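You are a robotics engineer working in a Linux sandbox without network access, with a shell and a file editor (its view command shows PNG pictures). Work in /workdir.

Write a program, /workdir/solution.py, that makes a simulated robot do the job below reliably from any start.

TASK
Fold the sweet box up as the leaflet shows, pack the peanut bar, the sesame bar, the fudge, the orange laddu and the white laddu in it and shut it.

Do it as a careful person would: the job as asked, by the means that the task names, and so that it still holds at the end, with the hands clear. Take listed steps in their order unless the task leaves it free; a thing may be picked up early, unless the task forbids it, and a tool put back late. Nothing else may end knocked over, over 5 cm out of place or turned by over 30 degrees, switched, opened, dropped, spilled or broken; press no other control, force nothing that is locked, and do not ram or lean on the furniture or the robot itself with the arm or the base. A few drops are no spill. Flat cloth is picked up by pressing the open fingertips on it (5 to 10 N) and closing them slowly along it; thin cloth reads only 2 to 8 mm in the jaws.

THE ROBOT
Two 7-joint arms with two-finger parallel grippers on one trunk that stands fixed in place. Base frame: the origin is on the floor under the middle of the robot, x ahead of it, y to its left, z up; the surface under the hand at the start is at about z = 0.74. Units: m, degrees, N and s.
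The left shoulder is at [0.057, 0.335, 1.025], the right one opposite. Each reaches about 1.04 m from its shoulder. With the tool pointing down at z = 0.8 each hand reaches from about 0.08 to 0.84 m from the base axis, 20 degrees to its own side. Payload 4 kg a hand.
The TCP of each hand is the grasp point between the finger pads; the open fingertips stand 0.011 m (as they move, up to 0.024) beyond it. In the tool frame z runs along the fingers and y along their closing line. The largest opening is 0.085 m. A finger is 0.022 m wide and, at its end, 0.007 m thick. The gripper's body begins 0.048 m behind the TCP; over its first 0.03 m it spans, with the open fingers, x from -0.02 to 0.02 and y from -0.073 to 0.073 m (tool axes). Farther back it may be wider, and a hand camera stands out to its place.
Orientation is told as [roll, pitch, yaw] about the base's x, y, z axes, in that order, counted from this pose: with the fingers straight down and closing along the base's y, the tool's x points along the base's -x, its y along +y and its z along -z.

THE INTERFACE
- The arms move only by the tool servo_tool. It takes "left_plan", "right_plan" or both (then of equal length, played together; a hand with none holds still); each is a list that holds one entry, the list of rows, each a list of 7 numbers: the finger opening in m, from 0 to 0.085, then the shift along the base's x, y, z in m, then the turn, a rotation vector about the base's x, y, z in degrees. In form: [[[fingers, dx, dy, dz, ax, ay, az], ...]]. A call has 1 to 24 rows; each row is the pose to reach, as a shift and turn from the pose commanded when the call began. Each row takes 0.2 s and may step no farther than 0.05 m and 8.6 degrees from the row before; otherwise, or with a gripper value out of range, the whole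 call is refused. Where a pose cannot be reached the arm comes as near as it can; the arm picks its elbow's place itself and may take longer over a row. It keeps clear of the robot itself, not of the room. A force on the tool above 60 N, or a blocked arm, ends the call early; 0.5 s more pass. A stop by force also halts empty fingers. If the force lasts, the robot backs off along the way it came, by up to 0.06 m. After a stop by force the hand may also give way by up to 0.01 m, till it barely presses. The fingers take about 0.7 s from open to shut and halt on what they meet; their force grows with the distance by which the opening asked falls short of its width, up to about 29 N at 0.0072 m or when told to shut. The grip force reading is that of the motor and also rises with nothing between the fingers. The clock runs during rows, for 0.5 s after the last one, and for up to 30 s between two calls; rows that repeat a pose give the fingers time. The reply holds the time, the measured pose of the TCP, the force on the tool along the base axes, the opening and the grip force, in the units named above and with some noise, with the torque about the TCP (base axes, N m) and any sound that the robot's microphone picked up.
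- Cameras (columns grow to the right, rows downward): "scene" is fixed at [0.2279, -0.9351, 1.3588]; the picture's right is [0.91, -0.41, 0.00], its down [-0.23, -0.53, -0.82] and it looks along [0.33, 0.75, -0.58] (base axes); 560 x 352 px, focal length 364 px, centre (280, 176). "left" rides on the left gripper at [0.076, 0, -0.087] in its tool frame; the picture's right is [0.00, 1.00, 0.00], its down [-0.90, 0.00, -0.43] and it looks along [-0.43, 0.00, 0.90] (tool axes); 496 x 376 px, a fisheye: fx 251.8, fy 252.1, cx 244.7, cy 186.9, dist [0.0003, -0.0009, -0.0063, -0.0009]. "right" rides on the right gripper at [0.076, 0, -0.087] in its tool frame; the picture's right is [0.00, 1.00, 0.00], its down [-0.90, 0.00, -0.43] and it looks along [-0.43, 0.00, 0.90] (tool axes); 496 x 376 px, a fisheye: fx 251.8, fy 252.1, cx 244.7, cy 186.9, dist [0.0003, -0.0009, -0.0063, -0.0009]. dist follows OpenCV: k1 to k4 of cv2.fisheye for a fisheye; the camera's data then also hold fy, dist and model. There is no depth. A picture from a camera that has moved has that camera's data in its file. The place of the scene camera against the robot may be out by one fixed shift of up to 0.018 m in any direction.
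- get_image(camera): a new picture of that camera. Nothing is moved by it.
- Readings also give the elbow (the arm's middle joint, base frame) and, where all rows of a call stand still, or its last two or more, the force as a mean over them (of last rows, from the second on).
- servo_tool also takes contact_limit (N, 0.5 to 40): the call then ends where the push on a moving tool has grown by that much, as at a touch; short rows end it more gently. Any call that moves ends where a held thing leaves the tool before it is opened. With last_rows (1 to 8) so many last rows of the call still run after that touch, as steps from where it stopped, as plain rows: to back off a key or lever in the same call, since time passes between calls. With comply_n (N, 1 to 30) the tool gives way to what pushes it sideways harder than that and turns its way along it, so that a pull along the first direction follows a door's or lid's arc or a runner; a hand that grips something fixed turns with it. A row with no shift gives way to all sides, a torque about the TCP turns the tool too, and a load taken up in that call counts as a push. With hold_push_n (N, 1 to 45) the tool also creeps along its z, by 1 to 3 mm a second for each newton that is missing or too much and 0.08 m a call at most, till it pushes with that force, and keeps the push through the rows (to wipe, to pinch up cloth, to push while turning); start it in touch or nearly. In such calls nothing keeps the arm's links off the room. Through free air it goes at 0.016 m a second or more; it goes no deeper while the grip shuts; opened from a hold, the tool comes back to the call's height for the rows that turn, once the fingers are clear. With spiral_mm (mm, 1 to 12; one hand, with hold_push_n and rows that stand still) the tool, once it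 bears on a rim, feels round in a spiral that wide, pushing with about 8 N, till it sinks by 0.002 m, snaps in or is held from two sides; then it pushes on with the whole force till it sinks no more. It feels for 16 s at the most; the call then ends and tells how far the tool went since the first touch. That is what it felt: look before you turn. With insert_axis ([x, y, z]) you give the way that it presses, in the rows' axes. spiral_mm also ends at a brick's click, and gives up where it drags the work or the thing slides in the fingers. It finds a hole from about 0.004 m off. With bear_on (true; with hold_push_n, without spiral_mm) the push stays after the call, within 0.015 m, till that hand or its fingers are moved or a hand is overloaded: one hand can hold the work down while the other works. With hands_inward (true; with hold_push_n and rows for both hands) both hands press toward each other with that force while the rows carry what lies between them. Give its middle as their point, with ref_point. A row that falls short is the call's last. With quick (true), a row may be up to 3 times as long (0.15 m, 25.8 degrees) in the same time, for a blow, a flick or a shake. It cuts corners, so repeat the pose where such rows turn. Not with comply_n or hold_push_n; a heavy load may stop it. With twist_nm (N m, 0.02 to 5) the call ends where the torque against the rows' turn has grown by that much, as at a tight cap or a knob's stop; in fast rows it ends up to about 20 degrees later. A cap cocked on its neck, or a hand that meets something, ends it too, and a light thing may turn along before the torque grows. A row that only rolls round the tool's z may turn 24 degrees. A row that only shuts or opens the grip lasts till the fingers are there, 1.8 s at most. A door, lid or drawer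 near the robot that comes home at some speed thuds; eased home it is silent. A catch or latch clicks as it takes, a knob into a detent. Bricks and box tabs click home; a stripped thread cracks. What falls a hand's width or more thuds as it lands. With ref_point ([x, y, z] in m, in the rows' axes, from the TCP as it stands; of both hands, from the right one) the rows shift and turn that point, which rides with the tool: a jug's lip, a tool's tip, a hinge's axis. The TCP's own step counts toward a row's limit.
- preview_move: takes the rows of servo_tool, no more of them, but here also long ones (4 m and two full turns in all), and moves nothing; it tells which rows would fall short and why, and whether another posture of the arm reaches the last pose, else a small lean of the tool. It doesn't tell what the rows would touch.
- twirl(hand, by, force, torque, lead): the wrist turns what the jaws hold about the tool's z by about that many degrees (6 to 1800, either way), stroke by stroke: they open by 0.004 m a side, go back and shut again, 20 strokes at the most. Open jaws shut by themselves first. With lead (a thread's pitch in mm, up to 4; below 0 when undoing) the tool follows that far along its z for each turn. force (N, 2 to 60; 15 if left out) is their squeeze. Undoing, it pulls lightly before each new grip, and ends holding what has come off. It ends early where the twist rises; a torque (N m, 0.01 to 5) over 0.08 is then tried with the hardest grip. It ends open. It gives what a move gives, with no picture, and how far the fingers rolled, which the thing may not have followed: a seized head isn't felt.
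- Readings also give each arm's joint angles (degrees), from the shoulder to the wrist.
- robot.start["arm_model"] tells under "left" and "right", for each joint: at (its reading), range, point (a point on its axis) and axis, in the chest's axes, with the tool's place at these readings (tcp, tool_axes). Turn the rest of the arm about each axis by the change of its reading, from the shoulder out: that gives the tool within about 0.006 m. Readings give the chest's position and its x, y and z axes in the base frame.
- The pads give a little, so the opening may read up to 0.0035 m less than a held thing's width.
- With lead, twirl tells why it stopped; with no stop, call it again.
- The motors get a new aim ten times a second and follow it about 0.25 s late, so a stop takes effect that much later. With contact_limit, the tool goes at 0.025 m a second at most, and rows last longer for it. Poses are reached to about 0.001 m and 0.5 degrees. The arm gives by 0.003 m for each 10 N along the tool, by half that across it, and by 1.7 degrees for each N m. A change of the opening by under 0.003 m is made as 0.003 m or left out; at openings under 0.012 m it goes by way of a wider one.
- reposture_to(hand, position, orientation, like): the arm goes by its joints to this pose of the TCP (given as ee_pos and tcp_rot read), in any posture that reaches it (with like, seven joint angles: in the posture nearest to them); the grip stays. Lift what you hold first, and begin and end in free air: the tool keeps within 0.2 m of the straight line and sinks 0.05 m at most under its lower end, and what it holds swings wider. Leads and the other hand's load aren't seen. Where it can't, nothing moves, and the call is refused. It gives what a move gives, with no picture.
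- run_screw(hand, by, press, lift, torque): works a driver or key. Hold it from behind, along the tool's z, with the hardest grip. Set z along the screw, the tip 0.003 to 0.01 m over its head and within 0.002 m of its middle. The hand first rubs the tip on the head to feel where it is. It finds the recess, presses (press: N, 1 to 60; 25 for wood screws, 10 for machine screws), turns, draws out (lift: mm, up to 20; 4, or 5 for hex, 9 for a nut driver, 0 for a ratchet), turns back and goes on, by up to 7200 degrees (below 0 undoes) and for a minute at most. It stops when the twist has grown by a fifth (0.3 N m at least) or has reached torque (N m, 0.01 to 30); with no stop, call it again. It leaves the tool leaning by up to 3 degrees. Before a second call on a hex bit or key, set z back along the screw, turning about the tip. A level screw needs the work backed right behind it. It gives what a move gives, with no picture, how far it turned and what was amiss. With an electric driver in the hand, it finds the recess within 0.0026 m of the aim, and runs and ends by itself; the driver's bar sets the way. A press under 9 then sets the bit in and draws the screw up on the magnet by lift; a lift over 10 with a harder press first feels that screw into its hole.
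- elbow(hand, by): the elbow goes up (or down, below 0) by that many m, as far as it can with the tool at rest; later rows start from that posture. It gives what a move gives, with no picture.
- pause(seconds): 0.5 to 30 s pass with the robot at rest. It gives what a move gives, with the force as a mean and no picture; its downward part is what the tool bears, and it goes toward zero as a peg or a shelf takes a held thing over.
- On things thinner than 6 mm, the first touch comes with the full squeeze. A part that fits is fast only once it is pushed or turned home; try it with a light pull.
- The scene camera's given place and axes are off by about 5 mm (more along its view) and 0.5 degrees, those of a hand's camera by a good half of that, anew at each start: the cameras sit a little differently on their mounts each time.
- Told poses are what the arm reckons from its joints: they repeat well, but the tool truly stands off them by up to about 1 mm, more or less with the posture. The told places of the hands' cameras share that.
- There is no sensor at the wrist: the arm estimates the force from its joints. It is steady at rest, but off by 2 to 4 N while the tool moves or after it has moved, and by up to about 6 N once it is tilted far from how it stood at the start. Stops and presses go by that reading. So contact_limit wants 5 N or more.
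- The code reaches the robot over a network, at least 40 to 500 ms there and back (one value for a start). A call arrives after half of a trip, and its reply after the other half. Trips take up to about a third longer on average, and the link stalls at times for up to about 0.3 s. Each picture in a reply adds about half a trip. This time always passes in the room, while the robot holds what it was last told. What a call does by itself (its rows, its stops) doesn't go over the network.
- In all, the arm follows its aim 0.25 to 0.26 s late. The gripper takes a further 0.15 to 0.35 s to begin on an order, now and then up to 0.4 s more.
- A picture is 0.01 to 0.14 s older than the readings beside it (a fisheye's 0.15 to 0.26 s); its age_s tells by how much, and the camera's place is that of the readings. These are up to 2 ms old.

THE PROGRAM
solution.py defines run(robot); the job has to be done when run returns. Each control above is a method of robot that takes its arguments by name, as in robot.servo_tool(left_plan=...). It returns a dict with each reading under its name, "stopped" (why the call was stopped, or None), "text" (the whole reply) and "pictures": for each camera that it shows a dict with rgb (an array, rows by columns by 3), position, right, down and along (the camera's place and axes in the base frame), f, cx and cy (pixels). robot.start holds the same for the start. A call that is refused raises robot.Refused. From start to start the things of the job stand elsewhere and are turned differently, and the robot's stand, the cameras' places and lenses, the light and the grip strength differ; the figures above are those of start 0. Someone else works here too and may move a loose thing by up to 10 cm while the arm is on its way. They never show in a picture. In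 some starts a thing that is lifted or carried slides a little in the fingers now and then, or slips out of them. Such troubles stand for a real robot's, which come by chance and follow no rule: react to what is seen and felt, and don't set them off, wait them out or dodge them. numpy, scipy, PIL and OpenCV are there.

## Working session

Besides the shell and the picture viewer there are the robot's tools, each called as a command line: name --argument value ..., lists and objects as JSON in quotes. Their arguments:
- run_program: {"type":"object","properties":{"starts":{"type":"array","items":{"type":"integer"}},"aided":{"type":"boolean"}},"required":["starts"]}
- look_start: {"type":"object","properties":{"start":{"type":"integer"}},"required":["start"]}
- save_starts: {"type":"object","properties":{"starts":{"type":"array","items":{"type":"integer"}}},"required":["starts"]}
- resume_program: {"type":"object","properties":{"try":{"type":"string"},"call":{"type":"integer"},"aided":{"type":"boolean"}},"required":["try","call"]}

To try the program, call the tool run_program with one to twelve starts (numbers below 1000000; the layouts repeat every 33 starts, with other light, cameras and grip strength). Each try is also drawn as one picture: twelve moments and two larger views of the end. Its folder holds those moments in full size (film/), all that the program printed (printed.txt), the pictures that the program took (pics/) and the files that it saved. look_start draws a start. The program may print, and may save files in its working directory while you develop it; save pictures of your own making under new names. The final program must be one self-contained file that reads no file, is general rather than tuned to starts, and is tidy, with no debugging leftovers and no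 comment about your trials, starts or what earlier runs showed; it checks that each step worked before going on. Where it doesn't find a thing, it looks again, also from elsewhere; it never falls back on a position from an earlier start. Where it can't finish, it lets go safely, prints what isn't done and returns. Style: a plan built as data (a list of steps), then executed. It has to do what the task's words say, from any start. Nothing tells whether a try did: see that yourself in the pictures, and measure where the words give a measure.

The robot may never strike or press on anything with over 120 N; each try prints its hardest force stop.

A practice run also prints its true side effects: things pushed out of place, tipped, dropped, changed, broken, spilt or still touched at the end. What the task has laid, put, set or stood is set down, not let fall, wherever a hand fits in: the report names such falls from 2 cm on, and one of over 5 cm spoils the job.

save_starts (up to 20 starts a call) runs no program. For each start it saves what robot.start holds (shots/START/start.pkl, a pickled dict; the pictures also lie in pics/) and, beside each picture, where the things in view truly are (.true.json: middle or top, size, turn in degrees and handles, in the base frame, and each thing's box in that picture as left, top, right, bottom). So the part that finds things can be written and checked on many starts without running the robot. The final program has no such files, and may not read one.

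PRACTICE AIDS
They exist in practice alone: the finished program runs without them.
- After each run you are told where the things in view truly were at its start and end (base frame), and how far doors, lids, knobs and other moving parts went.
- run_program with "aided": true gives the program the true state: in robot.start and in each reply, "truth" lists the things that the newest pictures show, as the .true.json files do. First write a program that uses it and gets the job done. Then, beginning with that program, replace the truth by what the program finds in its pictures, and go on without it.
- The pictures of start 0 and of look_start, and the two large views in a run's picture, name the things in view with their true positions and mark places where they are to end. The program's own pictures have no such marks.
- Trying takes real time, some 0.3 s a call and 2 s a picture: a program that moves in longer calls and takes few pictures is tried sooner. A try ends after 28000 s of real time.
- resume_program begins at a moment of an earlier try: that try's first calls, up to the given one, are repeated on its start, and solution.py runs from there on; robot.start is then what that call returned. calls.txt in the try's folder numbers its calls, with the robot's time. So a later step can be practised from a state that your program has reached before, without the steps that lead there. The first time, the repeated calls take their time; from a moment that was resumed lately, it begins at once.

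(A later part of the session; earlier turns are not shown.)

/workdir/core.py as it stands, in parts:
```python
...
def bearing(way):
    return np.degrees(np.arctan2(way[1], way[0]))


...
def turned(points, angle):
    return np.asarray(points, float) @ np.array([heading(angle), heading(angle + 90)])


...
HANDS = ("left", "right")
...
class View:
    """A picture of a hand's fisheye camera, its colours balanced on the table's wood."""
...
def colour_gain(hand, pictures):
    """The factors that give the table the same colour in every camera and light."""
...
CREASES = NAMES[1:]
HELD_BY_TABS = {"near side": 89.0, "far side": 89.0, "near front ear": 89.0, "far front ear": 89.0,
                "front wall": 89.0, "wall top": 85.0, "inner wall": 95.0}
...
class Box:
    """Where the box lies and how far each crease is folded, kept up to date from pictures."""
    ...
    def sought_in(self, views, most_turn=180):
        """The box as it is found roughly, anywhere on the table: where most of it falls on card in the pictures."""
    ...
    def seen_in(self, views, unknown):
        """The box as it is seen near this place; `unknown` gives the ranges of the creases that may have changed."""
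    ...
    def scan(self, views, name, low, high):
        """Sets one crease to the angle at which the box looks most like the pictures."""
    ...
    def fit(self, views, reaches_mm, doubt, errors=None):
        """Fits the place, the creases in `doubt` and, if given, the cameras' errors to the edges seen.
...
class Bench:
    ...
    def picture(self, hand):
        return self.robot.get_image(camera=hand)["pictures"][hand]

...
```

View /workdir/tmp/tray.png

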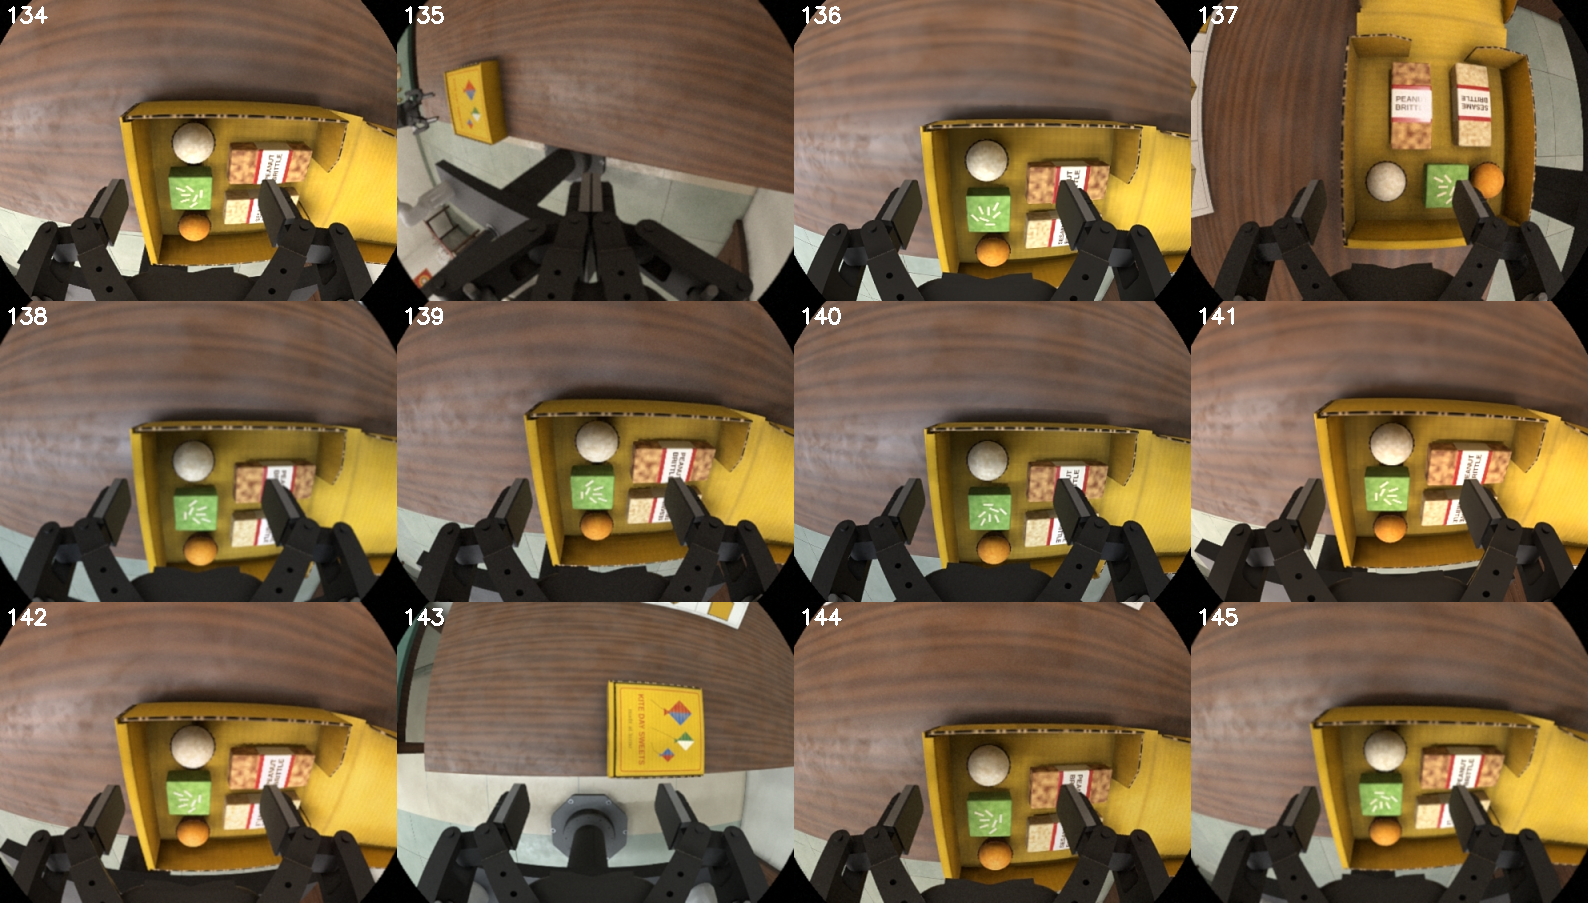

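```bash
cd /workdir && sed -n 58,150p src/e_job.py; sed -n '/def fit/,$p' src/b_box.py; for s in 135 143; do ls runs/096_start$s/pics/*.png | tail -28 | sed 's/.*pics.//;s/.png//' | tr '\n' ' '; echo; done
```

```text
    def eased(self, hand, q, bend):
        """A pose of the box frame, with only so much of its lean as leaves the wrist bent so far."""
        poses = [pose(*q[:4], q[4:6] * share, q[6]) for share in sweep(1, 0, 0.04)]
        return next((q for q in poses if wrist_bend(hand, self.box.to_table(q)) > bend), poses[-1])

    def tip(self, hand):
        return self.box.from_table(self.arms.measured(hand))

    def picture(self, hand):
        return self.robot.get_image(camera=hand)["pictures"][hand]

    def view(self, hand):
        return View(hand, self.picture(hand), self.gain[hand], self.errors[hand])

    def look(self, *hands, unknown=None):
        """Measures the box anew; `unknown` gives the ranges of the creases that may have changed."""
        box = self.box.seen_in([self.view(hand) for hand in hands], unknown or {})
        unmoved = np.all(np.abs(box.place - self.box.place) < (6, 6, 3))
        require(box.match > (0.28 if unmoved else 0.42), "the box isn't where it was")
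        self.box = box

    def is_shutting(self):
        return bool(self.box.angle["back wall"] > 35)

    def look_around(self):
        """Looks for the box where it was and all over the table. Returns whether it is found."""
        views = [self.view(hand) for hand in HANDS]
        unknown = {name: (0, 96) for name, angle in self.box.angle.items()
                   if angle and "ear" not in name.split() and not (self.locked and name in HELD_BY_TABS)}
        guesses = [Box(self.box.place, {**self.box.angle, **lid}) for lid in [{}] + LID_RESTS * self.is_shutting()]
        starts = guesses + [guess.sought_in(views, 60) for guess in guesses]
        box = max((start.seen_in(views, unknown) for start in starts), key=lambda box: box.match)
        if box.match > 0.5:
            self.box = box
        return self.box is box

    def find_box(self):
        """Looks for the box from above, and from other places if it isn't seen."""
        x, y = min(self.box.place[0], 600), self.box.place[1]
        more = 130 * self.is_shutting()
        for height, aside in ((290, 0), (290, 70), (370, -70)):
            self.travel(TRAVEL_Z + 1.5 * more,
                        left=looking_at("left", x - 40, max(y + 130, -100) + aside, height + more),
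                        right=looking_at("right", x - 40, min(y - 170, -200) + aside, height + more))
            if self.look_around():
                return
        raise Trouble("the box isn't to be seen")

    def hold(self, hold, height=TRAVEL_Z, **others):
        """Presses the box down with one hand; the other one goes to its pose meanwhile."""
        hand = hold.hand
        if self.holding is hold:
            self.over(height, **others)
        else:
            touch = self.eased(hand, hold.pose, 16)
            self.over(height, **{hand: shifted(touch, z=9)}, **others)
            self.go(8, **{hand: [shifted(touch, z=-hold.force / 1.5)]})
        for _ in range(2):
            excess = self.arms.force(hand) - (0, 0, hold.force)
            if np.linalg.norm(excess) < 3.5:
                break
            aim, tip = self.arms.aim[hand], self.arms.measured(hand)
            give = aim[:3] + np.clip(excess / 1.6, -12, 12) - tip[:3]
            give *= min(1, MOST_GIVE / np.linalg.norm(give))
            self.move(5, **{hand: [np.r_[tip[:3] + give, aim[3:]]]})
        require(self.arms.force(hand)[2] > 12 and self.tip(hand)[2] < hold.pose[2] + 5, "the box isn't held down")
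        self.holding = hold

    def let_go(self):
        """Opens the fingers, widely where card springs up between them, and draws both hands up and away."""
        self.holding = None
        paths = {}
        for hand in HANDS:
            q = self.arms.measured(hand)
            q[6] = min(q[6] + (16 if self.locked or q[6] < 2 else 60), OPEN)
            away = shifted(q, *(-80 * tool_axes(q)[:, 2]))
            paths[hand] = [q] * 4 + [away if q[2] < 260 and shoulder_bend(hand, away) > 8 else q]
        self.arms.move(paths, 15)


class Folder(Bench):
    """The steps that fold and shut the box."""

    def prise(self, name):
        """Starts the fold of a flat panel: one hand tips the box up and backs it, the other takes the rim."""
        edge, out = EDGES[name], PANELS[name].out
        hand, helper, stroke = edge.hand, edge.hold.hand, edge.prop.stroke
        prop = edge.prop._replace(pose=self.eased(helper, edge.prop.pose, 22 + 2 * edge.prop.tilt))

        def pads(spots):
            return [pad_at(name, (edge.length - inward, z), lean, stroke.opening) for inward, z, lean in spots]

    def fit(self, views, reaches_mm, doubt, errors=None):
        """Fits the place, the creases in `doubt` and, if given, the cameras' errors to the edges seen.

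        `match` then tells what share of the rim points in sight lie on an edge.
        """
        hands = list(errors or ())
        prior = np.r_[self.place, [self.angle[name] for name in doubt], np.zeros(8 * len(hands))]
        spread = np.r_[30, 30, 10, list(doubt.values()), np.tile(CAMERA_DOUBT, len(hands))]

        def misses(x):
            values = prior + x * spread
            self.place = values[:3]
            self.angle.update(zip(doubt, values[3:]))
            if errors:
                errors.update(zip(hands, values[3 + len(doubt):].reshape(-1, 8)))
                for view in views:
                    view.correct(errors[view.hand])
            turns, shifts = self.frames()
            parts = []
            for view, (numbers, flat, seen, normals, scale) in zip(views, matches):
                pixels = view.project(np.einsum("nij,nj->ni", turns[numbers], flat) + shifts[numbers])
                parts.append((np.sum((pixels - seen) * normals, axis=1) + view.spread) / np.hypot(0.4, 0.4 * scale))
            return np.concatenate(parts)

        def costs(x, slack):
            miss = misses(x) / slack
            return np.r_[np.sign(miss) * np.sqrt(np.log1p(miss ** 2)), 2 * x]

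        x = np.zeros(len(prior))
        for reach in reaches_mm:
            matches, counts = zip(*(self.match_edges(view, reach) for view in views))
            x = least_squares(costs, x, args=(max(1, reach / 2),), max_nfev=6, ftol=1e-3).x
            good = np.sum(np.abs(misses(x)) < 2.5)
        self.match = good / max(sum(counts), 90)


403_left 405_left 409_left 412_left 415_left 416_right 422_left 426_left 432_left 437_left 438_right 441_left 442_right 446_left 447_right 452_left 457_left 460_left 461_right 465_left 466_right 471_left 476_left 479_left 480_right 484_left 485_right 490_left 
405_left 408_left 412_left 413_right 418_left 422_left 427_left 433_left 434_right 437_left 438_right 441_left 442_right 447_left 453_left 456_left 457_right 460_left 461_right 467_left 470_left 471_right 474_left 475_right 480_left 486_left 491_left 492_right 
```

```bash
cd /workdir && sed -n '/def seen_in/,/def match_edges/p' src/b_box.py | head -50; grep -n "LID_RESTS" src/*.py | head -2; cat > t_lid0.py <<'EOF'
import glob,json,pickle,cv2,numpy as np
from multiprocessing import Pool
from core import *
def load(f):
    p=json.load(open(f[:-4]+'.json')); p['rgb']=cv2.imread(f)[:,:,::-1].copy(); return f.split('_')[-1][:-4],p
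def one(d):
    F=[f for f in sorted(glob.glob(d+'/pics/*.png')) if '/000_' not in f]
    P={h:[] for h in HANDS}
    for f in F[:8]:
        h,p=load(f); P[h].append(p)
    err={h:np.zeros(8) for h in HANDS}; gain={h:colour_gain(h,P[h]) for h in HANDS}
    V=[View(h,p,gain[h],err[h]) for h in HANDS for p in P[h]]
    b=Box().sought_in(V); b.fit(V,(25,12),{}); b.fit(V,(10,6,3,2),{},err)
    k=next(i for i in range(len(F)-40,len(F)) if 'right' in F[i] and all(abs(json.load(open(f[:-4]+'.json'))['position'][2]-0.99)<.006 for f in F[i-1:i+1]))
    return d,(gain,err,F[k-6:k+3])
if __name__=='__main__':
    D=dict(Pool(4).map(one,sorted(glob.glob('runs/084_*')+glob.glob('runs/096_*')+glob.glob('runs/075_*'))[0:23]+sorted(glob.glob('runs/096_*'))))
    pickle.dump(D,open('tmp/lid.pkl','wb')); print(len(D))
    ims=[cv2.imread(D[d][2][k]) for d in ('runs/096_start135','runs/096_start143','runs/084_start130') for k in (0,5,6)]
    cv2.imwrite('tmp/m.png',cv2.resize(np.vstack([np.hstack(ims[i:i+3]) for i in (0,3,6)]),None,fx=.8,fy=.8,interpolation=cv2.INTER_AREA))
EOF
nproc; time OMP_NUM_THREADS=1 python3 t_lid0.py
```

```text
    def seen_in(self, views, unknown):
        """The box as it is seen near this place; `unknown` gives the ranges of the creases that may have changed."""
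        box = Box(self.place, self.angle)
        for reaches_mm in ((20, 8), (35, 20, 12, 8)):
            box.fit(views, reaches_mm, {})
            for name, (low, high) in unknown.items():
                box.scan(views, name, low, high)
            box.fit(views, (5, 3), {name: 2.0 for name in CREASES if box.angle[name]})
            if box.match > 0.6:
                break
        return box

    def scan(self, views, name, low, high):
        """Sets one crease to the angle at which the box looks most like the pictures."""
        moving, angles = family(name), sweep(low, high, 3)
        swept = []
        for self.angle[name] in angles[::3]:
            swept += [self.corners(n) for n in moving]
        scores = np.zeros(len(angles))
        for view in views:
            area = np.zeros(view.clear.shape, np.uint8)
            cv2.fillConvexPoly(area, cv2.convexHull(np.int32(view.project(np.concatenate(swept)))), 1)
            rows, columns = np.nonzero(cv2.dilate(area, disc(6)) * view.clear)
            every = len(rows) // 6000 + 1
            rows, columns = rows[::every], columns[::every]
            rays, votes = view.rays(np.c_[columns, rows]), 2 * view.card[rows, columns] - 1
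            rest, rest_depth = self.cast(view, rays, [n for n in NAMES if n not in moving])
            for k, self.angle[name] in enumerate(angles):
                met, depth = self.cast(view, rays, moving)
                met = np.where(depth < rest_depth, met, rest)
                scores[k] += every * (votes[met >= 0].sum() + view.cut[rows, columns][met == CUT_EDGE].sum())
        self.angle[name] = angles[np.argmax(scores)]

    def match_edges(self, view, reach):
src/e_job.py:4:LID_RESTS = [{"back wall": 47.0, "lid": 15.0}, {"back wall": 87.0, "lid": 87.0}]
src/e_job.py:88:        guesses = [Box(self.box.place, {**self.box.angle, **lid}) for lid in [{}] + LID_RESTS * self.is_shutting()]
2multiprocessing.pool.RemoteTraceback: 
"""
Traceback (most recent call last):
  File "/workdir/t_lid0.py", line 11, in one
    err={h:np.zeros(8) for h in HANDS}; gain={h:colour_gain(h,P[h]) for h in HANDS}
                                                ~~~~~~~~~~~^^^^^^^^
  File "/workdir/core.py", line 340, in colour_gain
    colours = np.concatenate(colours)
ValueError: need at least one array to concatenate
"""

The above exception was the direct cause of the following exception:

Traceback (most recent call last):
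  File "/workdir/t_lid0.py", line 17, in <module>
    D=dict(Pool(4).map(one,sorted(glob.glob('runs/084_*')+glob.glob('runs/096_*')+glob.glob('runs/075_*'))[0:23]+sorted(glob.glob('runs/096_*'))))
           ~~~~~~~~~~~^^^^^^^^^^^^^^^^^^^^^^^^^^^^^^^^^^^^^^^^^^^^^^^^^^^^^^^^^^^^^^^^^^^^^^^^^^^^^^^^^^^^^^^^^^^^^^^^^^^^^^^^^^^^^^^^^^^^^^^^^^^
ValueError: need at least one array to concatenate

real	0m12.738s
user	0m23.713s
sys	0m0.484s
```

View /workdir/tmp/m.png

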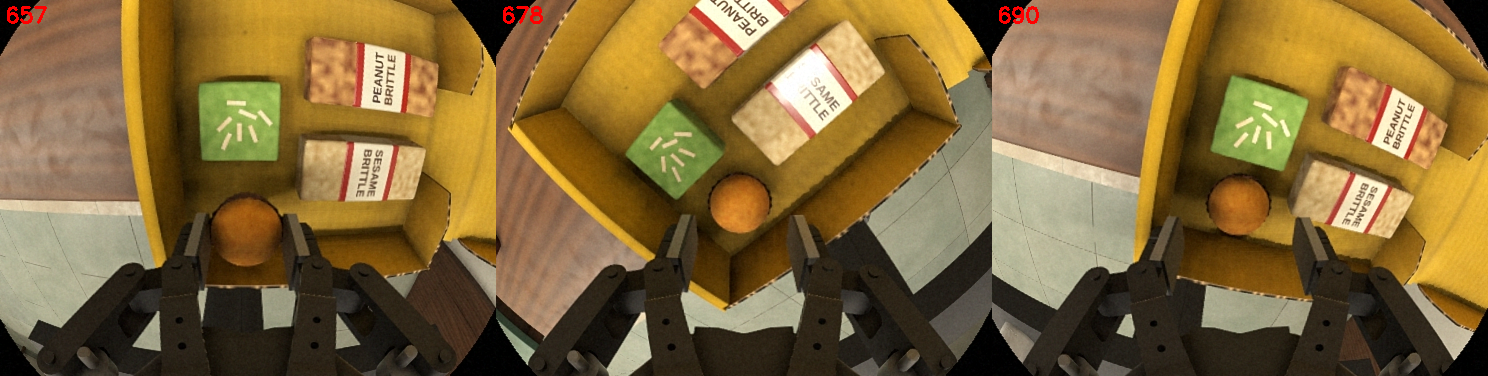

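```bash
cd /workdir && for r in 075 084 096; do d=$(ls -d runs/${r}_* | head -1); echo $d $(ls $d/pics | grep png | head -12); done; sed -i "s/sorted(glob.glob('runs\/084_\*')+glob.glob('runs\/096_\*')+glob.glob('runs\/075_\*'))\[0:23\]/sorted(glob.glob('runs\/084_*'))[:11]/; s/Pool(4)/Pool(2)/" t_lid0.py; rm tmp/m.png; time OMP_NUM_THREADS=1 python3 t_lid0.py 2>&1 | tail -3
```

```text
runs/075_start110
runs/084_start122 000_left.png 000_right.png 000_scene.png 003_left.png 004_right.png 007_left.png 008_right.png 010_left.png 011_right.png 014_left.png 015_right.png 018_left.png
runs/096_start134 000_left.png 000_right.png 000_scene.png 009_left.png 010_right.png 012_left.png 013_right.png 016_left.png 017_right.png 019_left.png 020_right.png 023_left.png
23ls: cannot access 'runs/075_start110/pics': No such file or directory

real	0m12.915s
user	0m23.739s
sys	0m0.357s
```

View /workdir/tmp/m.png

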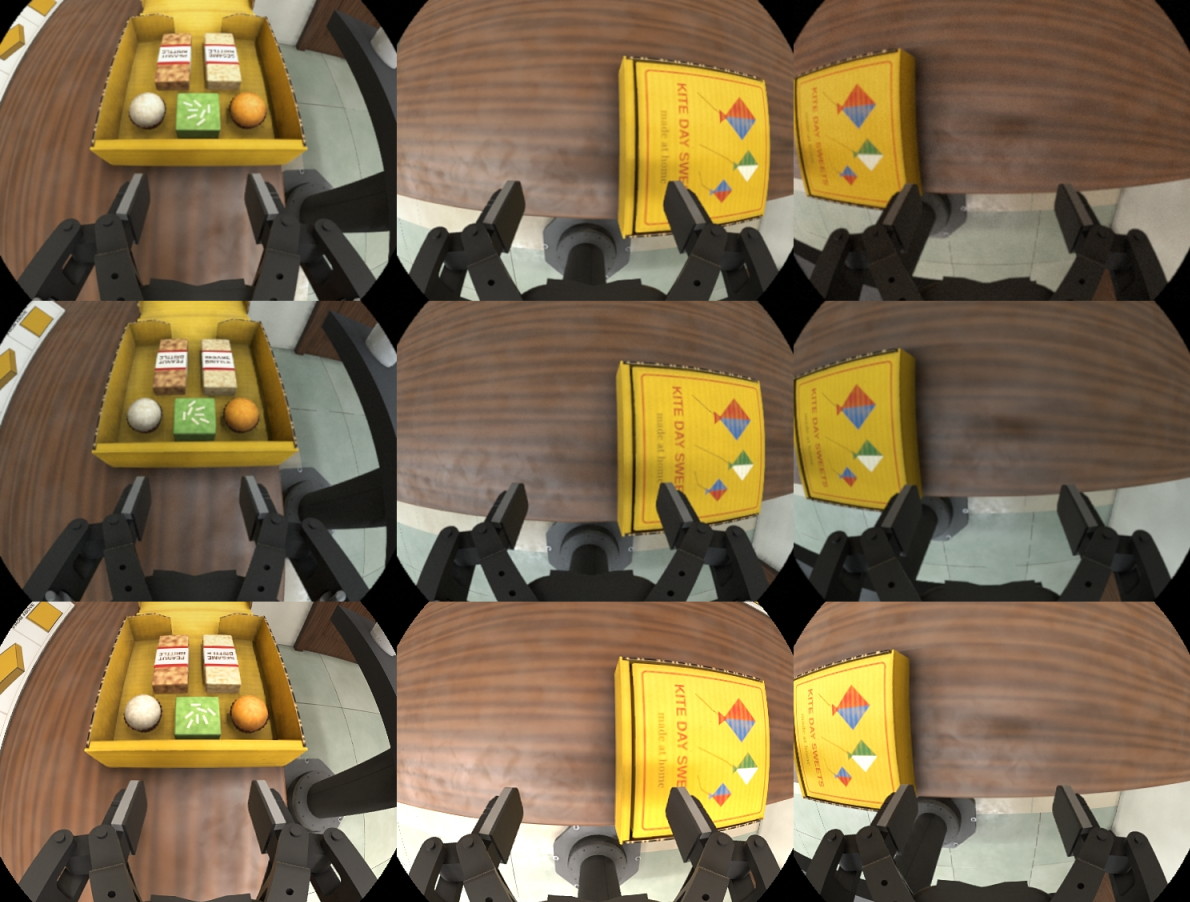

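```bash
cd /workdir && sed -n '/def match_edges/,/def fit/p' src/b_box.py; sed -n '/def cast/,/def seen_in/p' src/b_box.py | head -24; cat > t_lid.py <<'EOF'
import pickle,numpy as np
from core import *
from t_lid0 import load
D=pickle.load(open('tmp/lid.pkl','rb'))
A={n:89.0 for n in CREASES}; A.update(HELD_BY_TABS); A.update({'back wall':90.,'lid':90.,'flap':90.})
for d,(gain,err,F) in D.items():
    V=[View(h,p,gain[h],err[h]) for h,p in map(load,F[5:7])]
    l,r=(1000*np.array(v.picture['position'][:2]) for v in V); yaw=bearing(l-r)-bearing((-30,320)); pl=np.r_[l-turned((0,130),yaw),yaw]
    b=Box(pl,A).seen_in(V,{'lid':(45,93)})
    s=Box(pl,A); s.fit(V,(20,8),{}); s.scan(V,'lid',45,93)
    c=Box(pl,A).seen_in(V,{})
    g=lambda b:180-b.angle['lid']-b.angle['back wall']
    print(d[-3:],f"scan {g(s):.0f} now {g(b):.1f} m{b.match:.2f} | noscan {g(c):.1f} m{c.match:.2f}",(c.place-pl).round(1))
EOF
python3 t_lid.py
```

```text
    def match_edges(self, view, reach):
        """Pairs the rim points in sight with yellow edges at most `reach` off; also counts the former."""
        turns, shifts = self.frames()
        above = np.einsum("ni,ni->n", view.at - shifts, turns[:, :, 2]) > CARD / 2
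        flat = np.c_[RIM_POINT, CARD * above[RIM_PANEL]]
        points = self.folded(RIM_PANEL, flat)
        pixels = view.project(points)
        along, outward = (view.project(self.folded(RIM_PANEL, flat + np.c_[way, np.zeros(len(way))])) - pixels
                          for way in (turned(RIM_NORMAL, 90), RIM_NORMAL))
        normals = turned(along, 90) / (np.linalg.norm(along, axis=1, keepdims=True) + 1e-9)
        normals *= np.sign(np.sum(normals * outward, axis=1, keepdims=True))
        keep = sample(view.clear, pixels[None])[0] > 0.99
        for offset in (-3, 1.5, 3.5):
            met, _ = self.cast(view, view.rays(pixels + offset * normals))
            keep &= met == RIM_PANEL if offset < 0 else met < 0
        keep[0] |= not keep.any()
        numbers, flat, pixels, normals = RIM_PANEL[keep], flat[keep], pixels[keep], normals[keep]
        scale = view.focal[0] / np.linalg.norm(points[keep] - view.at, axis=1)
        limit = np.clip(reach * scale, 2, 60)[:, None]
        offsets = np.arange(-int(limit.max()) - 4, int(limit.max()) + 5)
        lines = pixels[:, None] + offsets[None, :, None] * normals[:, None]
        profile, card = sample(view.yellowness, lines), sample(view.card, lines)
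        inner, outer = np.roll(profile, 3, 1), np.roll(profile, -3, 1)
        drop = np.roll(profile, 1, 1) - np.roll(profile, -1, 1)
        before, after = np.roll(drop, 1, 1), np.roll(drop, -1, 1)
        edge = ((drop >= before) & (drop > after) & (drop > 0.2 * inner) & (outer < 0.55 * inner)
                & (np.roll(card, 3, 1) > 0.5) & (sample(view.clear, lines) > 0.99) & (np.abs(offsets) <= limit))
        best = np.arange(len(edge)), np.argmin(np.where(edge, np.abs(offsets), 999), axis=1)
        fine = (after - before)[best] / (2 * np.maximum((2 * drop - before - after)[best], 1e-6))
        seen = pixels + (offsets[best[1]] + fine)[:, None] * normals
        return [part[edge[best]] for part in (numbers, flat, seen, normals, scale)], len(numbers)

    def fit(self, views, reaches_mm, doubt, errors=None):
    def cast(self, view, rays, names=NAMES):
        """What each ray meets first (a panel's number, CUT_EDGE or NOTHING), and how far off."""
        met, depth = np.full(len(rays), NOTHING), np.full(len(rays), np.inf)
        turns, shifts = self.frames()
        for number in map(NAMES.index, names):
            eye, ways = (view.at - shifts[number]) @ turns[number], rays @ turns[number]
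            near = CARD if eye[2] > CARD / 2 else 0
            for level, what in ((near, number), (CARD - near, CUT_EDGE)):
                far = (level - eye[2]) / (ways[:, 2] + 1e-12)
                cell = (eye[:2] + far[:, None] * ways[:, :2] - MAP_CORNER) * MAP_SCALE
                cell = np.clip(cell, 0, np.array(PANEL_MAP.shape) - 1).astype(int)
                hit = (PANEL_MAP[cell[:, 0], cell[:, 1]] == number) & (far > 0) & (far < depth)
                met[hit], depth[hit] = what, far[hit]
        return met, depth

    def sought_in(self, views, most_turn=180):
        """The box as it is found roughly, anywhere on the table: where most of it falls on card in the pictures."""
        cell, half = 6, 65
        xs, ys = np.arange(-60, 1250, cell), np.arange(-950, 750, cell)
        spots = np.argwhere(PANEL_MAP[::12, ::12] >= 0) * 12
        flat = np.c_[spots / MAP_SCALE + MAP_CORNER, np.zeros(len(spots))]
        points = Box(angle=self.angle).folded(PANEL_MAP[tuple(spots.T)], flat)
        levels = CARD + 16 * np.round(points[:, 2] / 16)
        evidence = {z: card_evidence(views, grid(xs, ys, z)) for z in set(levels)}
122 scan 0 now 1.3 m0.91 | noscan 1.3 m0.91 [-1.9 -0.1  0.2]
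123 scan 0 now -1.1 m0.98 | noscan -1.1 m0.98 [-1.1 -0.9  0.1]
124 scan -3 now -0.9 m0.95 | noscan 1.7 m0.87 [-0.7 -1.3  0. ]
125 scan 0 now 1.4 m0.90 | noscan 1.4 m0.90 [-0.9  0.8  0.2]
126 scan 0 now 2.3 m0.87 | noscan 2.3 m0.87 [-1.  -0.6  0.1]
127 scan -3 now -1.0 m0.95 | noscan 2.1 m0.83 [-2.7 -0.2  0.2]
128 scan 0 now 2.0 m0.77 | noscan 2.0 m0.77 [ 1.6 -0.4 -0.2]
129 scan 0 now 2.5 m0.67 | noscan 2.5 m0.67 [-0.7 -0.1  0.3]
130 scan 0 now -0.7 m0.90 | noscan -0.7 m0.90 [-1.4  4.6 -0. ]
131 scan 0 now 1.5 m0.97 | noscan 1.5 m0.97 [-0.4 -1.4  0.3]
132 scan 0 now 1.7 m0.82 | noscan 1.7 m0.82 [-1.5 -0.5  0.3]
134 scan 0 now 1.8 m0.85 | noscan 1.8 m0.85 [-1.5 -0.2  0.4]
135 scan 0 now 2.0 m0.81 | noscan 2.0 m0.81 [-2.2 -0.   0.3]
136 scan 0 now 1.8 m0.78 | noscan 1.8 m0.78 [-1.   0.9 -0. ]
137 scan 0 now 0.3 m0.78 | noscan 0.3 m0.78 [ 0.6 -1.6  0.2]
138 scan 0 now 2.5 m0.73 | noscan 2.5 m0.73 [-2.8 -1.2  0.4]
139 scan 0 now -0.6 m0.97 | noscan -0.6 m0.97 [ 0.  -0.5  0.1]
140 scan 0 now 2.3 m0.83 | noscan 2.3 m0.83 [-2.2 -1.7  0.1]
141 scan 0 now -0.4 m0.91 | noscan -0.4 m0.91 [-0.6 -0.4  0.2]
142 scan 0 now 2.3 m0.78 | noscan 2.3 m0.78 [-2.3  0.1  0.7]
143 scan -3 now -0.7 m0.98 | noscan -0.8 m0.98 [-0.6 -0.6  0.1]
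144 scan 0 now 2.0 m0.90 | noscan 2.0 m0.90 [-0.2 -1.1  0. ]
145 scan 0 now 2.5 m0.84 | noscan 2.5 m0.84 [-3.  -1.   0.7]
```

```bash
cd /workdir && cmp solution.py tmp/solution_096.py && wc -l solution.py && grep -n "def shut_lid" -A 75 src/e_job.py
```

```text
1873 solution.py
358:    def shut_lid(self):
359-        """Brings the lid over against the left hand as a stop, tucks the flap in and presses it home."""
360-        stop = self.eased("left", pose(0, 107, 38, 90, (0, 45), 60), 13)
361-        self.over(200, left=shifted(stop, y=40, z=120), right=pose(0, -420, 200, -180, (0, -25)))
362-        self.go(left=[shifted(stop, y=25, z=40)])
363-        self.look(*HANDS)
364-        self.go(left=[shifted(stop, y=10), stop])
365-        if self.gape() > 45:
366-            self.swing_lid()
367-        else:
368-            self.go(25, right=[shifted(astride_lid(45), y=-50, z=45), astride_lid(45)])
369-        require(any(self.tuck_flap() for _ in range(3)), "the flap isn't inside")
370-        self.go(left=[before_flap(73, 100, 6)], right=[astride_lid(7)])
371-        require(self.feel_along("left", [before_flap(73, 52, 6)], 14), "the lid doesn't go down")
372-        self.go(20, left=[before_flap(73, 100, 6)], right=[shifted(astride_lid(7), y=-30, z=45)])
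373-        self.over(left=eye_over(0, 130, 250, 180), right=eye_over(30, -190, 250, -180, 12))
374-        self.box.angle.update({"lid": 90.0, "flap": 90.0})
375-        self.look(*HANDS, unknown={"lid": (45, 93)})
376-        require(self.gape() < 4, "the lid has come up again")
377-
378-
```

```bash
cd /workdir && cat t_lid.py && grep -n "HELD_BY_TABS" src/*.py && grep -n "def gape" -A 15 src/*.py && grep -n "def look\b\|def look(" -A 45 src/e_job.py && grep -n "def find_box" -A 45 src/e_job.py
```

```text
import pickle,numpy as np
from core import *
from t_lid0 import load
D=pickle.load(open('tmp/lid.pkl','rb'))
A={n:89.0 for n in CREASES}; A.update(HELD_BY_TABS); A.update({'back wall':90.,'lid':90.,'flap':90.})
for d,(gain,err,F) in D.items():
    V=[View(h,p,gain[h],err[h]) for h,p in map(load,F[5:7])]
    l,r=(1000*np.array(v.picture['position'][:2]) for v in V); yaw=bearing(l-r)-bearing((-30,320)); pl=np.r_[l-turned((0,130),yaw),yaw]
    b=Box(pl,A).seen_in(V,{'lid':(45,93)})
    s=Box(pl,A); s.fit(V,(20,8),{}); s.scan(V,'lid',45,93)
    c=Box(pl,A).seen_in(V,{})
    g=lambda b:180-b.angle['lid']-b.angle['back wall']
    print(d[-3:],f"scan {g(s):.0f} now {g(b):.1f} m{b.match:.2f} | noscan {g(c):.1f} m{c.match:.2f}",(c.place-pl).round(1))
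src/b_box.py:147:HELD_BY_TABS = {"near side": 89.0, "far side": 89.0, "near front ear": 89.0, "far front ear": 89.0,
src/e_job.py:87:                   if angle and "ear" not in name.split() and not (self.locked and name in HELD_BY_TABS)}
src/e_job.py:272:        self.box.angle.update(HELD_BY_TABS)
src/e_job.py:275:        self.box.angle.update(HELD_BY_TABS)
src/e_job.py:326:    def gape(self):
src/e_job.py-327-        return 180 - self.box.angle["back wall"] - self.box.angle["lid"]
src/e_job.py-328-
src/e_job.py-329-    def swing_lid(self):
src/e_job.py-330-        """Swings the open lid over, until the right hand holds it astride with the back wall."""
src/e_job.py-331-        slope = self.lid_slope()
src/e_job.py-332-        under = behind_lid(slope, 0, 165, 60, gap=16)
src/e_job.py-333-        self.go(right=[shifted(under, y=-70, z=20), under])
src/e_job.py-334-        self.box.angle.update({"back wall": 90.0, "lid": 43.0})
src/e_job.py-335-        rising = [behind_lid(a, 0, np.interp(a, (40, 90), (165, 140)), np.interp(a, (40, 90), (60, 55)),
src/e_job.py-336-                             gap=np.interp(a, (slope, slope + 20), (10, 0))) for a in sweep(slope, 90, 6)]
src/e_job.py-337-        self.go(25, right=rising + [behind_lid(90, a, 140, 55) for a in (8, 16, 24, 30)])
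src/e_job.py-338-        self.go(12, right=[behind_lid(90, 30 + 10 * k, 140 - 55 * k, 55, min(1, 1.5 * k) * OPEN)
src/e_job.py-339-                           for k in sweep(0.1, 1, 0.1)] + [astride_lid(45)] * 2)
src/e_job.py-340-        self.look("left")
src/e_job.py-341-        require(self.feel_along("right", [astride_lid(gape) for gape in sweep(45, 24, 5)], 18),
73:    def look(self, *hands, unknown=None):
74-        """Measures the box anew; `unknown` gives the ranges of the creases that may have changed."""
75-        box = self.box.seen_in([self.view(hand) for hand in hands], unknown or {})
76-        unmoved = np.all(np.abs(box.place - self.box.place) < (6, 6, 3))
77-        require(box.match > (0.28 if unmoved else 0.42), "the box isn't where it was")
78-        self.box = box
79-
80-    def is_shutting(self):
81-        return bool(self.box.angle["back wall"] > 35)
82-
83-    def look_around(self):
84-        """Looks for the box where it was and all over the table. Returns whether it is found."""
85-        views = [self.view(hand) for hand in HANDS]
86-        unknown = {name: (0, 96) for name, angle in self.box.angle.items()
87-                   if angle and "ear" not in name.split() and not (self.locked and name in HELD_BY_TABS)}
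88-        guesses = [Box(self.box.place, {**self.box.angle, **lid}) for lid in [{}] + LID_RESTS * self.is_shutting()]
89-        starts = guesses + [guess.sought_in(views, 60) for guess in guesses]
90-        box = max((start.seen_in(views, unknown) for start in starts), key=lambda box: box.match)
91-        if box.match > 0.5:
92-            self.box = box
93-        return self.box is box
94-
95-    def find_box(self):
96-        """Looks for the box from above, and from other places if it isn't seen."""
97-        x, y = min(self.box.place[0], 600), self.box.place[1]
98-        more = 130 * self.is_shutting()
99-        for height, aside in ((290, 0), (290, 70), (370, -70)):
100-            self.travel(TRAVEL_Z + 1.5 * more,
101-                        left=looking_at("left", x - 40, max(y + 130, -100) + aside, height + more),
102-                        right=looking_at("right", x - 40, min(y - 170, -200) + aside, height + more))
103-            if self.look_around():
104-                return
105-        raise Trouble("the box isn't to be seen")
106-
107-    def hold(self, hold, height=TRAVEL_Z, **others):
108-        """Presses the box down with one hand; the other one goes to its pose meanwhile."""
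109-        hand = hold.hand
110-        if self.holding is hold:
111-            self.over(height, **others)
112-        else:
113-            touch = self.eased(hand, hold.pose, 16)
114-            self.over(height, **{hand: shifted(touch, z=9)}, **others)
115-            self.go(8, **{hand: [shifted(touch, z=-hold.force / 1.5)]})
116-        for _ in range(2):
117-            excess = self.arms.force(hand) - (0, 0, hold.force)
118-            if np.linalg.norm(excess) < 3.5:
95:    def find_box(self):
96-        """Looks for the box from above, and from other places if it isn't seen."""
97-        x, y = min(self.box.place[0], 600), self.box.place[1]
98-        more = 130 * self.is_shutting()
99-        for height, aside in ((290, 0), (290, 70), (370, -70)):
100-            self.travel(TRAVEL_Z + 1.5 * more,
101-                        left=looking_at("left", x - 40, max(y + 130, -100) + aside, height + more),
102-                        right=looking_at("right", x - 40, min(y - 170, -200) + aside, height + more))
103-            if self.look_around():
104-                return
105-        raise Trouble("the box isn't to be seen")
106-
107-    def hold(self, hold, height=TRAVEL_Z, **others):
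108-        """Presses the box down with one hand; the other one goes to its pose meanwhile."""
109-        hand = hold.hand
110-        if self.holding is hold:
111-            self.over(height, **others)
112-        else:
113-            touch = self.eased(hand, hold.pose, 16)
114-            self.over(height, **{hand: shifted(touch, z=9)}, **others)
115-            self.go(8, **{hand: [shifted(touch, z=-hold.force / 1.5)]})
116-        for _ in range(2):
117-            excess = self.arms.force(hand) - (0, 0, hold.force)
118-            if np.linalg.norm(excess) < 3.5:
119-                break
120-            aim, tip = self.arms.aim[hand], self.arms.measured(hand)
121-            give = aim[:3] + np.clip(excess / 1.6, -12, 12) - tip[:3]
122-            give *= min(1, MOST_GIVE / np.linalg.norm(give))
123-            self.move(5, **{hand: [np.r_[tip[:3] + give, aim[3:]]]})
124-        require(self.arms.force(hand)[2] > 12 and self.tip(hand)[2] < hold.pose[2] + 5, "the box isn't held down")
125-        self.holding = hold
126-
127-    def let_go(self):
128-        """Opens the fingers, widely where card springs up between them, and draws both hands up and away."""
129-        self.holding = None
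130-        paths = {}
131-        for hand in HANDS:
132-            q = self.arms.measured(hand)
133-            q[6] = min(q[6] + (16 if self.locked or q[6] < 2 else 60), OPEN)
134-            away = shifted(q, *(-80 * tool_axes(q)[:, 2]))
135-            paths[hand] = [q] * 4 + [away if q[2] < 260 and shoulder_bend(hand, away) > 8 else q]
136-        self.arms.move(paths, 15)
137-
138-
139-class Folder(Bench):
140-    """The steps that fold and shut the box."""
```

```bash
cd /workdir && sed -n 1,72p src/e_job.py && sed -n 262,357p src/e_job.py
```

```text
# ----------------------------------------------------------------- the job

TRAVEL_Z, OVER_LID_Z = 90, 170
LID_RESTS = [{"back wall": 47.0, "lid": 15.0}, {"back wall": 87.0, "lid": 87.0}]
MAP_XS, MAP_YS = np.arange(250.0, 950.0, 4), np.arange(-650.0, 520.0, 4)


class Bench:
    """The hands and eyes at the table: moving, looking and holding the box down."""

    def __init__(self, robot):
        self.robot = robot
        self.arms = Arms(robot)
        self.box = Box()
        self.gain = {}
        self.errors = {hand: np.zeros(8) for hand in HANDS}
        self.holding = None
        self.table_edge = None
        self.work_place = None
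        self.locked = False

    def move(self, step=42, **paths):
        """Moves the hands through poses of the table frame."""
        stopped = self.arms.move(paths, step)
        require(not stopped, f"a move was stopped: {stopped}")

    def go(self, step=42, **paths):
        """Moves the hands through poses of the box frame."""
        self.move(step, **{hand: [self.box.to_table(q) for q in path] for hand, path in paths.items()})

    def feel_along(self, hand, path, limit):
        """Moves a hand slowly through poses of the box frame. Returns whether it met no such force."""
        return not self.arms.move({hand: [self.box.to_table(q) for q in path]}, 10, contact_limit=limit)

    def travel(self, height=TRAVEL_Z, **goals):
        """Takes the hands up, across and down to poses of the table frame, round each other if need be."""
        if self.holding and self.holding.hand in goals:
            self.holding = None
        aim = self.arms.aim
        enough = min(25, gap_between(**aim), gap_between(**{**aim, **goals})) - 3
        routes = []
        for aside in (0, 60, 120, 200):
            paths = {}
            for hand, goal in goals.items():
                up, down = (at_height(q, max(q[2], height)) for q in (aim[hand], goal))
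                detour = [shifted(q, y=aside * np.sign(SHOULDER[hand][1])) for q in (up, down) if aside]
                paths[hand] = [up, *detour, down, goal, goal]
            routes.append((min(gap_between(**{**aim, **row}) for row in self.arms.rows(paths, 20)), paths))
            if routes[-1][0] >= enough:
                break
        self.move(**max(routes, key=lambda route: route[0])[1])
        for hand in goals:
            self.arms.settle(hand)

    def over(self, height=TRAVEL_Z, **goals):
        """Takes the hands up, across and down to poses of the box frame."""
        self.travel(height, **{hand: self.box.to_table(q) for hand, q in goals.items()})

    def eased(self, hand, q, bend):
        """A pose of the box frame, with only so much of its lean as leaves the wrist bent so far."""
        poses = [pose(*q[:4], q[4:6] * share, q[6]) for share in sweep(1, 0, 0.04)]
        return next((q for q in poses if wrist_bend(hand, self.box.to_table(q)) > bend), poses[-1])

    def tip(self, hand):
        return self.box.from_table(self.arms.measured(hand))

    def picture(self, hand):
        return self.robot.get_image(camera=hand)["pictures"][hand]

    def view(self, hand):
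        return View(hand, self.picture(hand), self.gain[hand], self.errors[hand])

        self.over(75, right=shifted(on_top, z=14))
        for deeper, opening in ((7, 0), (13, 7), (19, 7), (7, 0), (21, 8), (21, 13), (21, 0)):
            if self.arms.clicks < 2:
                self.go(5, left=[astride_front(93.5, 8, opening)], right=[shifted(on_top, z=-deeper)] * 5)
        self.over(right=pose(-30, -60, 110, -45, (7, -10)))
        self.go(25, left=[astride_front(93.5, 14, 32)] * 4 + [astride_front(93.5, TRAVEL_Z, 32)])
        self.check_tabs()

    def check_tabs(self):
        """The tabs hold if they were heard and the front wall stays up by itself."""
        self.box.angle.update(HELD_BY_TABS)
        self.look(*HANDS, unknown={"front wall": (30, 93)})
        require(self.arms.clicks and self.box.angle["front wall"] > 72, "the tabs don't hold")
        self.box.angle.update(HELD_BY_TABS)
        self.locked = True

    def seat_tabs(self):
        """Presses the front wall's top level, which drives the tabs all the way in."""
        touch = pose(0, 90, 55, -90, (0, -14))
        self.over(left=eye_over(-40, 260, 200, 160, 15), right=shifted(touch, z=30))
        self.look(*HANDS)
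        self.go(5, right=[shifted(touch, z=-20)] * 5)
        self.go(15, right=[shifted(touch, z=50)])
        self.check_tabs()

    def raise_back(self):
        """Swings the back wall upright by the wing that hangs over the table's edge, and lets it spring back."""
        self.hold(LEFT_IN_TRAY, OVER_LID_Z, right=shifted(under_wing(-120, 0), y=-70, z=58))
        self.look(*HANDS, unknown={"back wall": (0, 45)})
        x = min(-120, self.table_edge - self.box.place[0] - 22)
        self.go(20, right=[shifted(under_wing(x, 0), y=-12)] * 2 + [under_wing(x, a) for a in sweep(0, 103, 5)])
        self.go(25, right=[under_wing(x, a) for a in sweep(103, 15, 6)] + [shifted(under_wing(x, 15), y=-70, z=50)] * 2)
        self.box.angle["back wall"] = 29.0
        self.look(*HANDS, unknown={"back wall": (0, 45)})
        require(self.lid_slope() > 15, "the back wall stays flat")

    def rest_lid(self):
        """Lays the lid on the table, which backs it while its wings and flap are creased."""
        touch = pose(0, -200, -3, -180, (0, -10))
        self.hold(LEFT_IN_TRAY, OVER_LID_Z, right=at_height(touch, TRAVEL_Z))
        self.go(15, right=[touch] * 6 + [at_height(touch, TRAVEL_Z)] * 2)
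        self.box.angle.update({"back wall": 0.0, "lid": 0.0})
        self.look(*HANDS, unknown={"back wall": (0, 45)})
        require(self.lid_slope() < 6, "the lid doesn't rest on the table")

    def lift_lid(self):
        """Takes the flap and swings the back wall upright again, so that the lid stays off the table."""
        self.hold(LEFT_IN_TRAY, right=on_flap(0, 55, -60, 45))
        self.look(*HANDS, unknown={"back wall": (0, 45), "flap": (15, 90)})
        back, flap = max(self.box.angle["back wall"], 0), self.box.angle["flap"] + 6
        self.go(25, right=[on_flap(back, flap, depth, 40) for depth in (-30, 17)] + [on_flap(back, flap, 18, 0)] * 3)
        require(1.5 < self.tip("right")[6] < 6, "the flap isn't between the fingers")
        self.go(25, right=[on_flap(a, np.interp(a, (0, 90), (flap, 42)), 18, 0) for a in sweep(back, 96, 6)])
        self.go(25, right=[on_flap(a, 45, 18, 0) for a in sweep(90, 42, 6)])
        self.go(right=[on_flap(42, 45, 18, 45)] * 4 + [on_flap(42, 45, -30, 45)] * 2)
        self.box.angle["back wall"] = 24.0
        self.look(*HANDS, unknown={"back wall": (0, 60), "lid": (-12, 30), "flap": (15, 90)})
        require(self.lid_slope() > 15, "the back wall has sunk back to the table")

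    def lid_slope(self):
        """How steeply the open lid's end stands over the back wall's foot."""
        y, z = along_lid(self.box.angle["back wall"], self.box.angle["lid"], LID_LENGTH)
        return np.degrees(np.arctan2(z, -WALL_Y - y))

    def gape(self):
        return 180 - self.box.angle["back wall"] - self.box.angle["lid"]

    def swing_lid(self):
        """Swings the open lid over, until the right hand holds it astride with the back wall."""
        slope = self.lid_slope()
        under = behind_lid(slope, 0, 165, 60, gap=16)
        self.go(right=[shifted(under, y=-70, z=20), under])
        self.box.angle.update({"back wall": 90.0, "lid": 43.0})
        rising = [behind_lid(a, 0, np.interp(a, (40, 90), (165, 140)), np.interp(a, (40, 90), (60, 55)),
                             gap=np.interp(a, (slope, slope + 20), (10, 0))) for a in sweep(slope, 90, 6)]
        self.go(25, right=rising + [behind_lid(90, a, 140, 55) for a in (8, 16, 24, 30)])
        self.go(12, right=[behind_lid(90, 30 + 10 * k, 140 - 55 * k, 55, min(1, 1.5 * k) * OPEN)
                           for k in sweep(0.1, 1, 0.1)] + [astride_lid(45)] * 2)
        self.look("left")
        require(self.feel_along("right", [astride_lid(gape) for gape in sweep(45, 24, 5)], 18),
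                "a wing has caught on the tray")

    def tuck_flap(self):
        """Bends the flap in with the left fingers as a fence while the lid comes down. Returns whether it is inside."""
        self.go(10, right=[astride_lid(24)])
        self.go(left=[pose(0, 160, 70, 90, (0, 40), 40), before_flap(160, 105), before_flap(135, 105)])
        self.box.angle.update({"back wall": 90.0, "lid": 65.0})
        self.look("left", unknown={"lid": (45, 90), "flap": (15, 90)})
        self.go(8, left=[before_flap(116, 103), before_flap(103, 88), before_flap(91, 74, 5)])
        self.go(6, left=[before_flap(84, 58.5, 12)], right=[astride_lid(19)])
        self.go(6, right=[astride_lid(gape) for gape in (15, 12, 9)])
        self.go(10, left=[before_flap(115, 59, 12), before_flap(125, 105), before_flap(125, 105)])
        self.box.angle.update({"lid": 82.0, "flap": 95.0})
        self.look("left", unknown={"lid": (60, 93), "flap": (15, 99)})
        return self.box.angle["flap"] > 67 and self.gape() < 13
```

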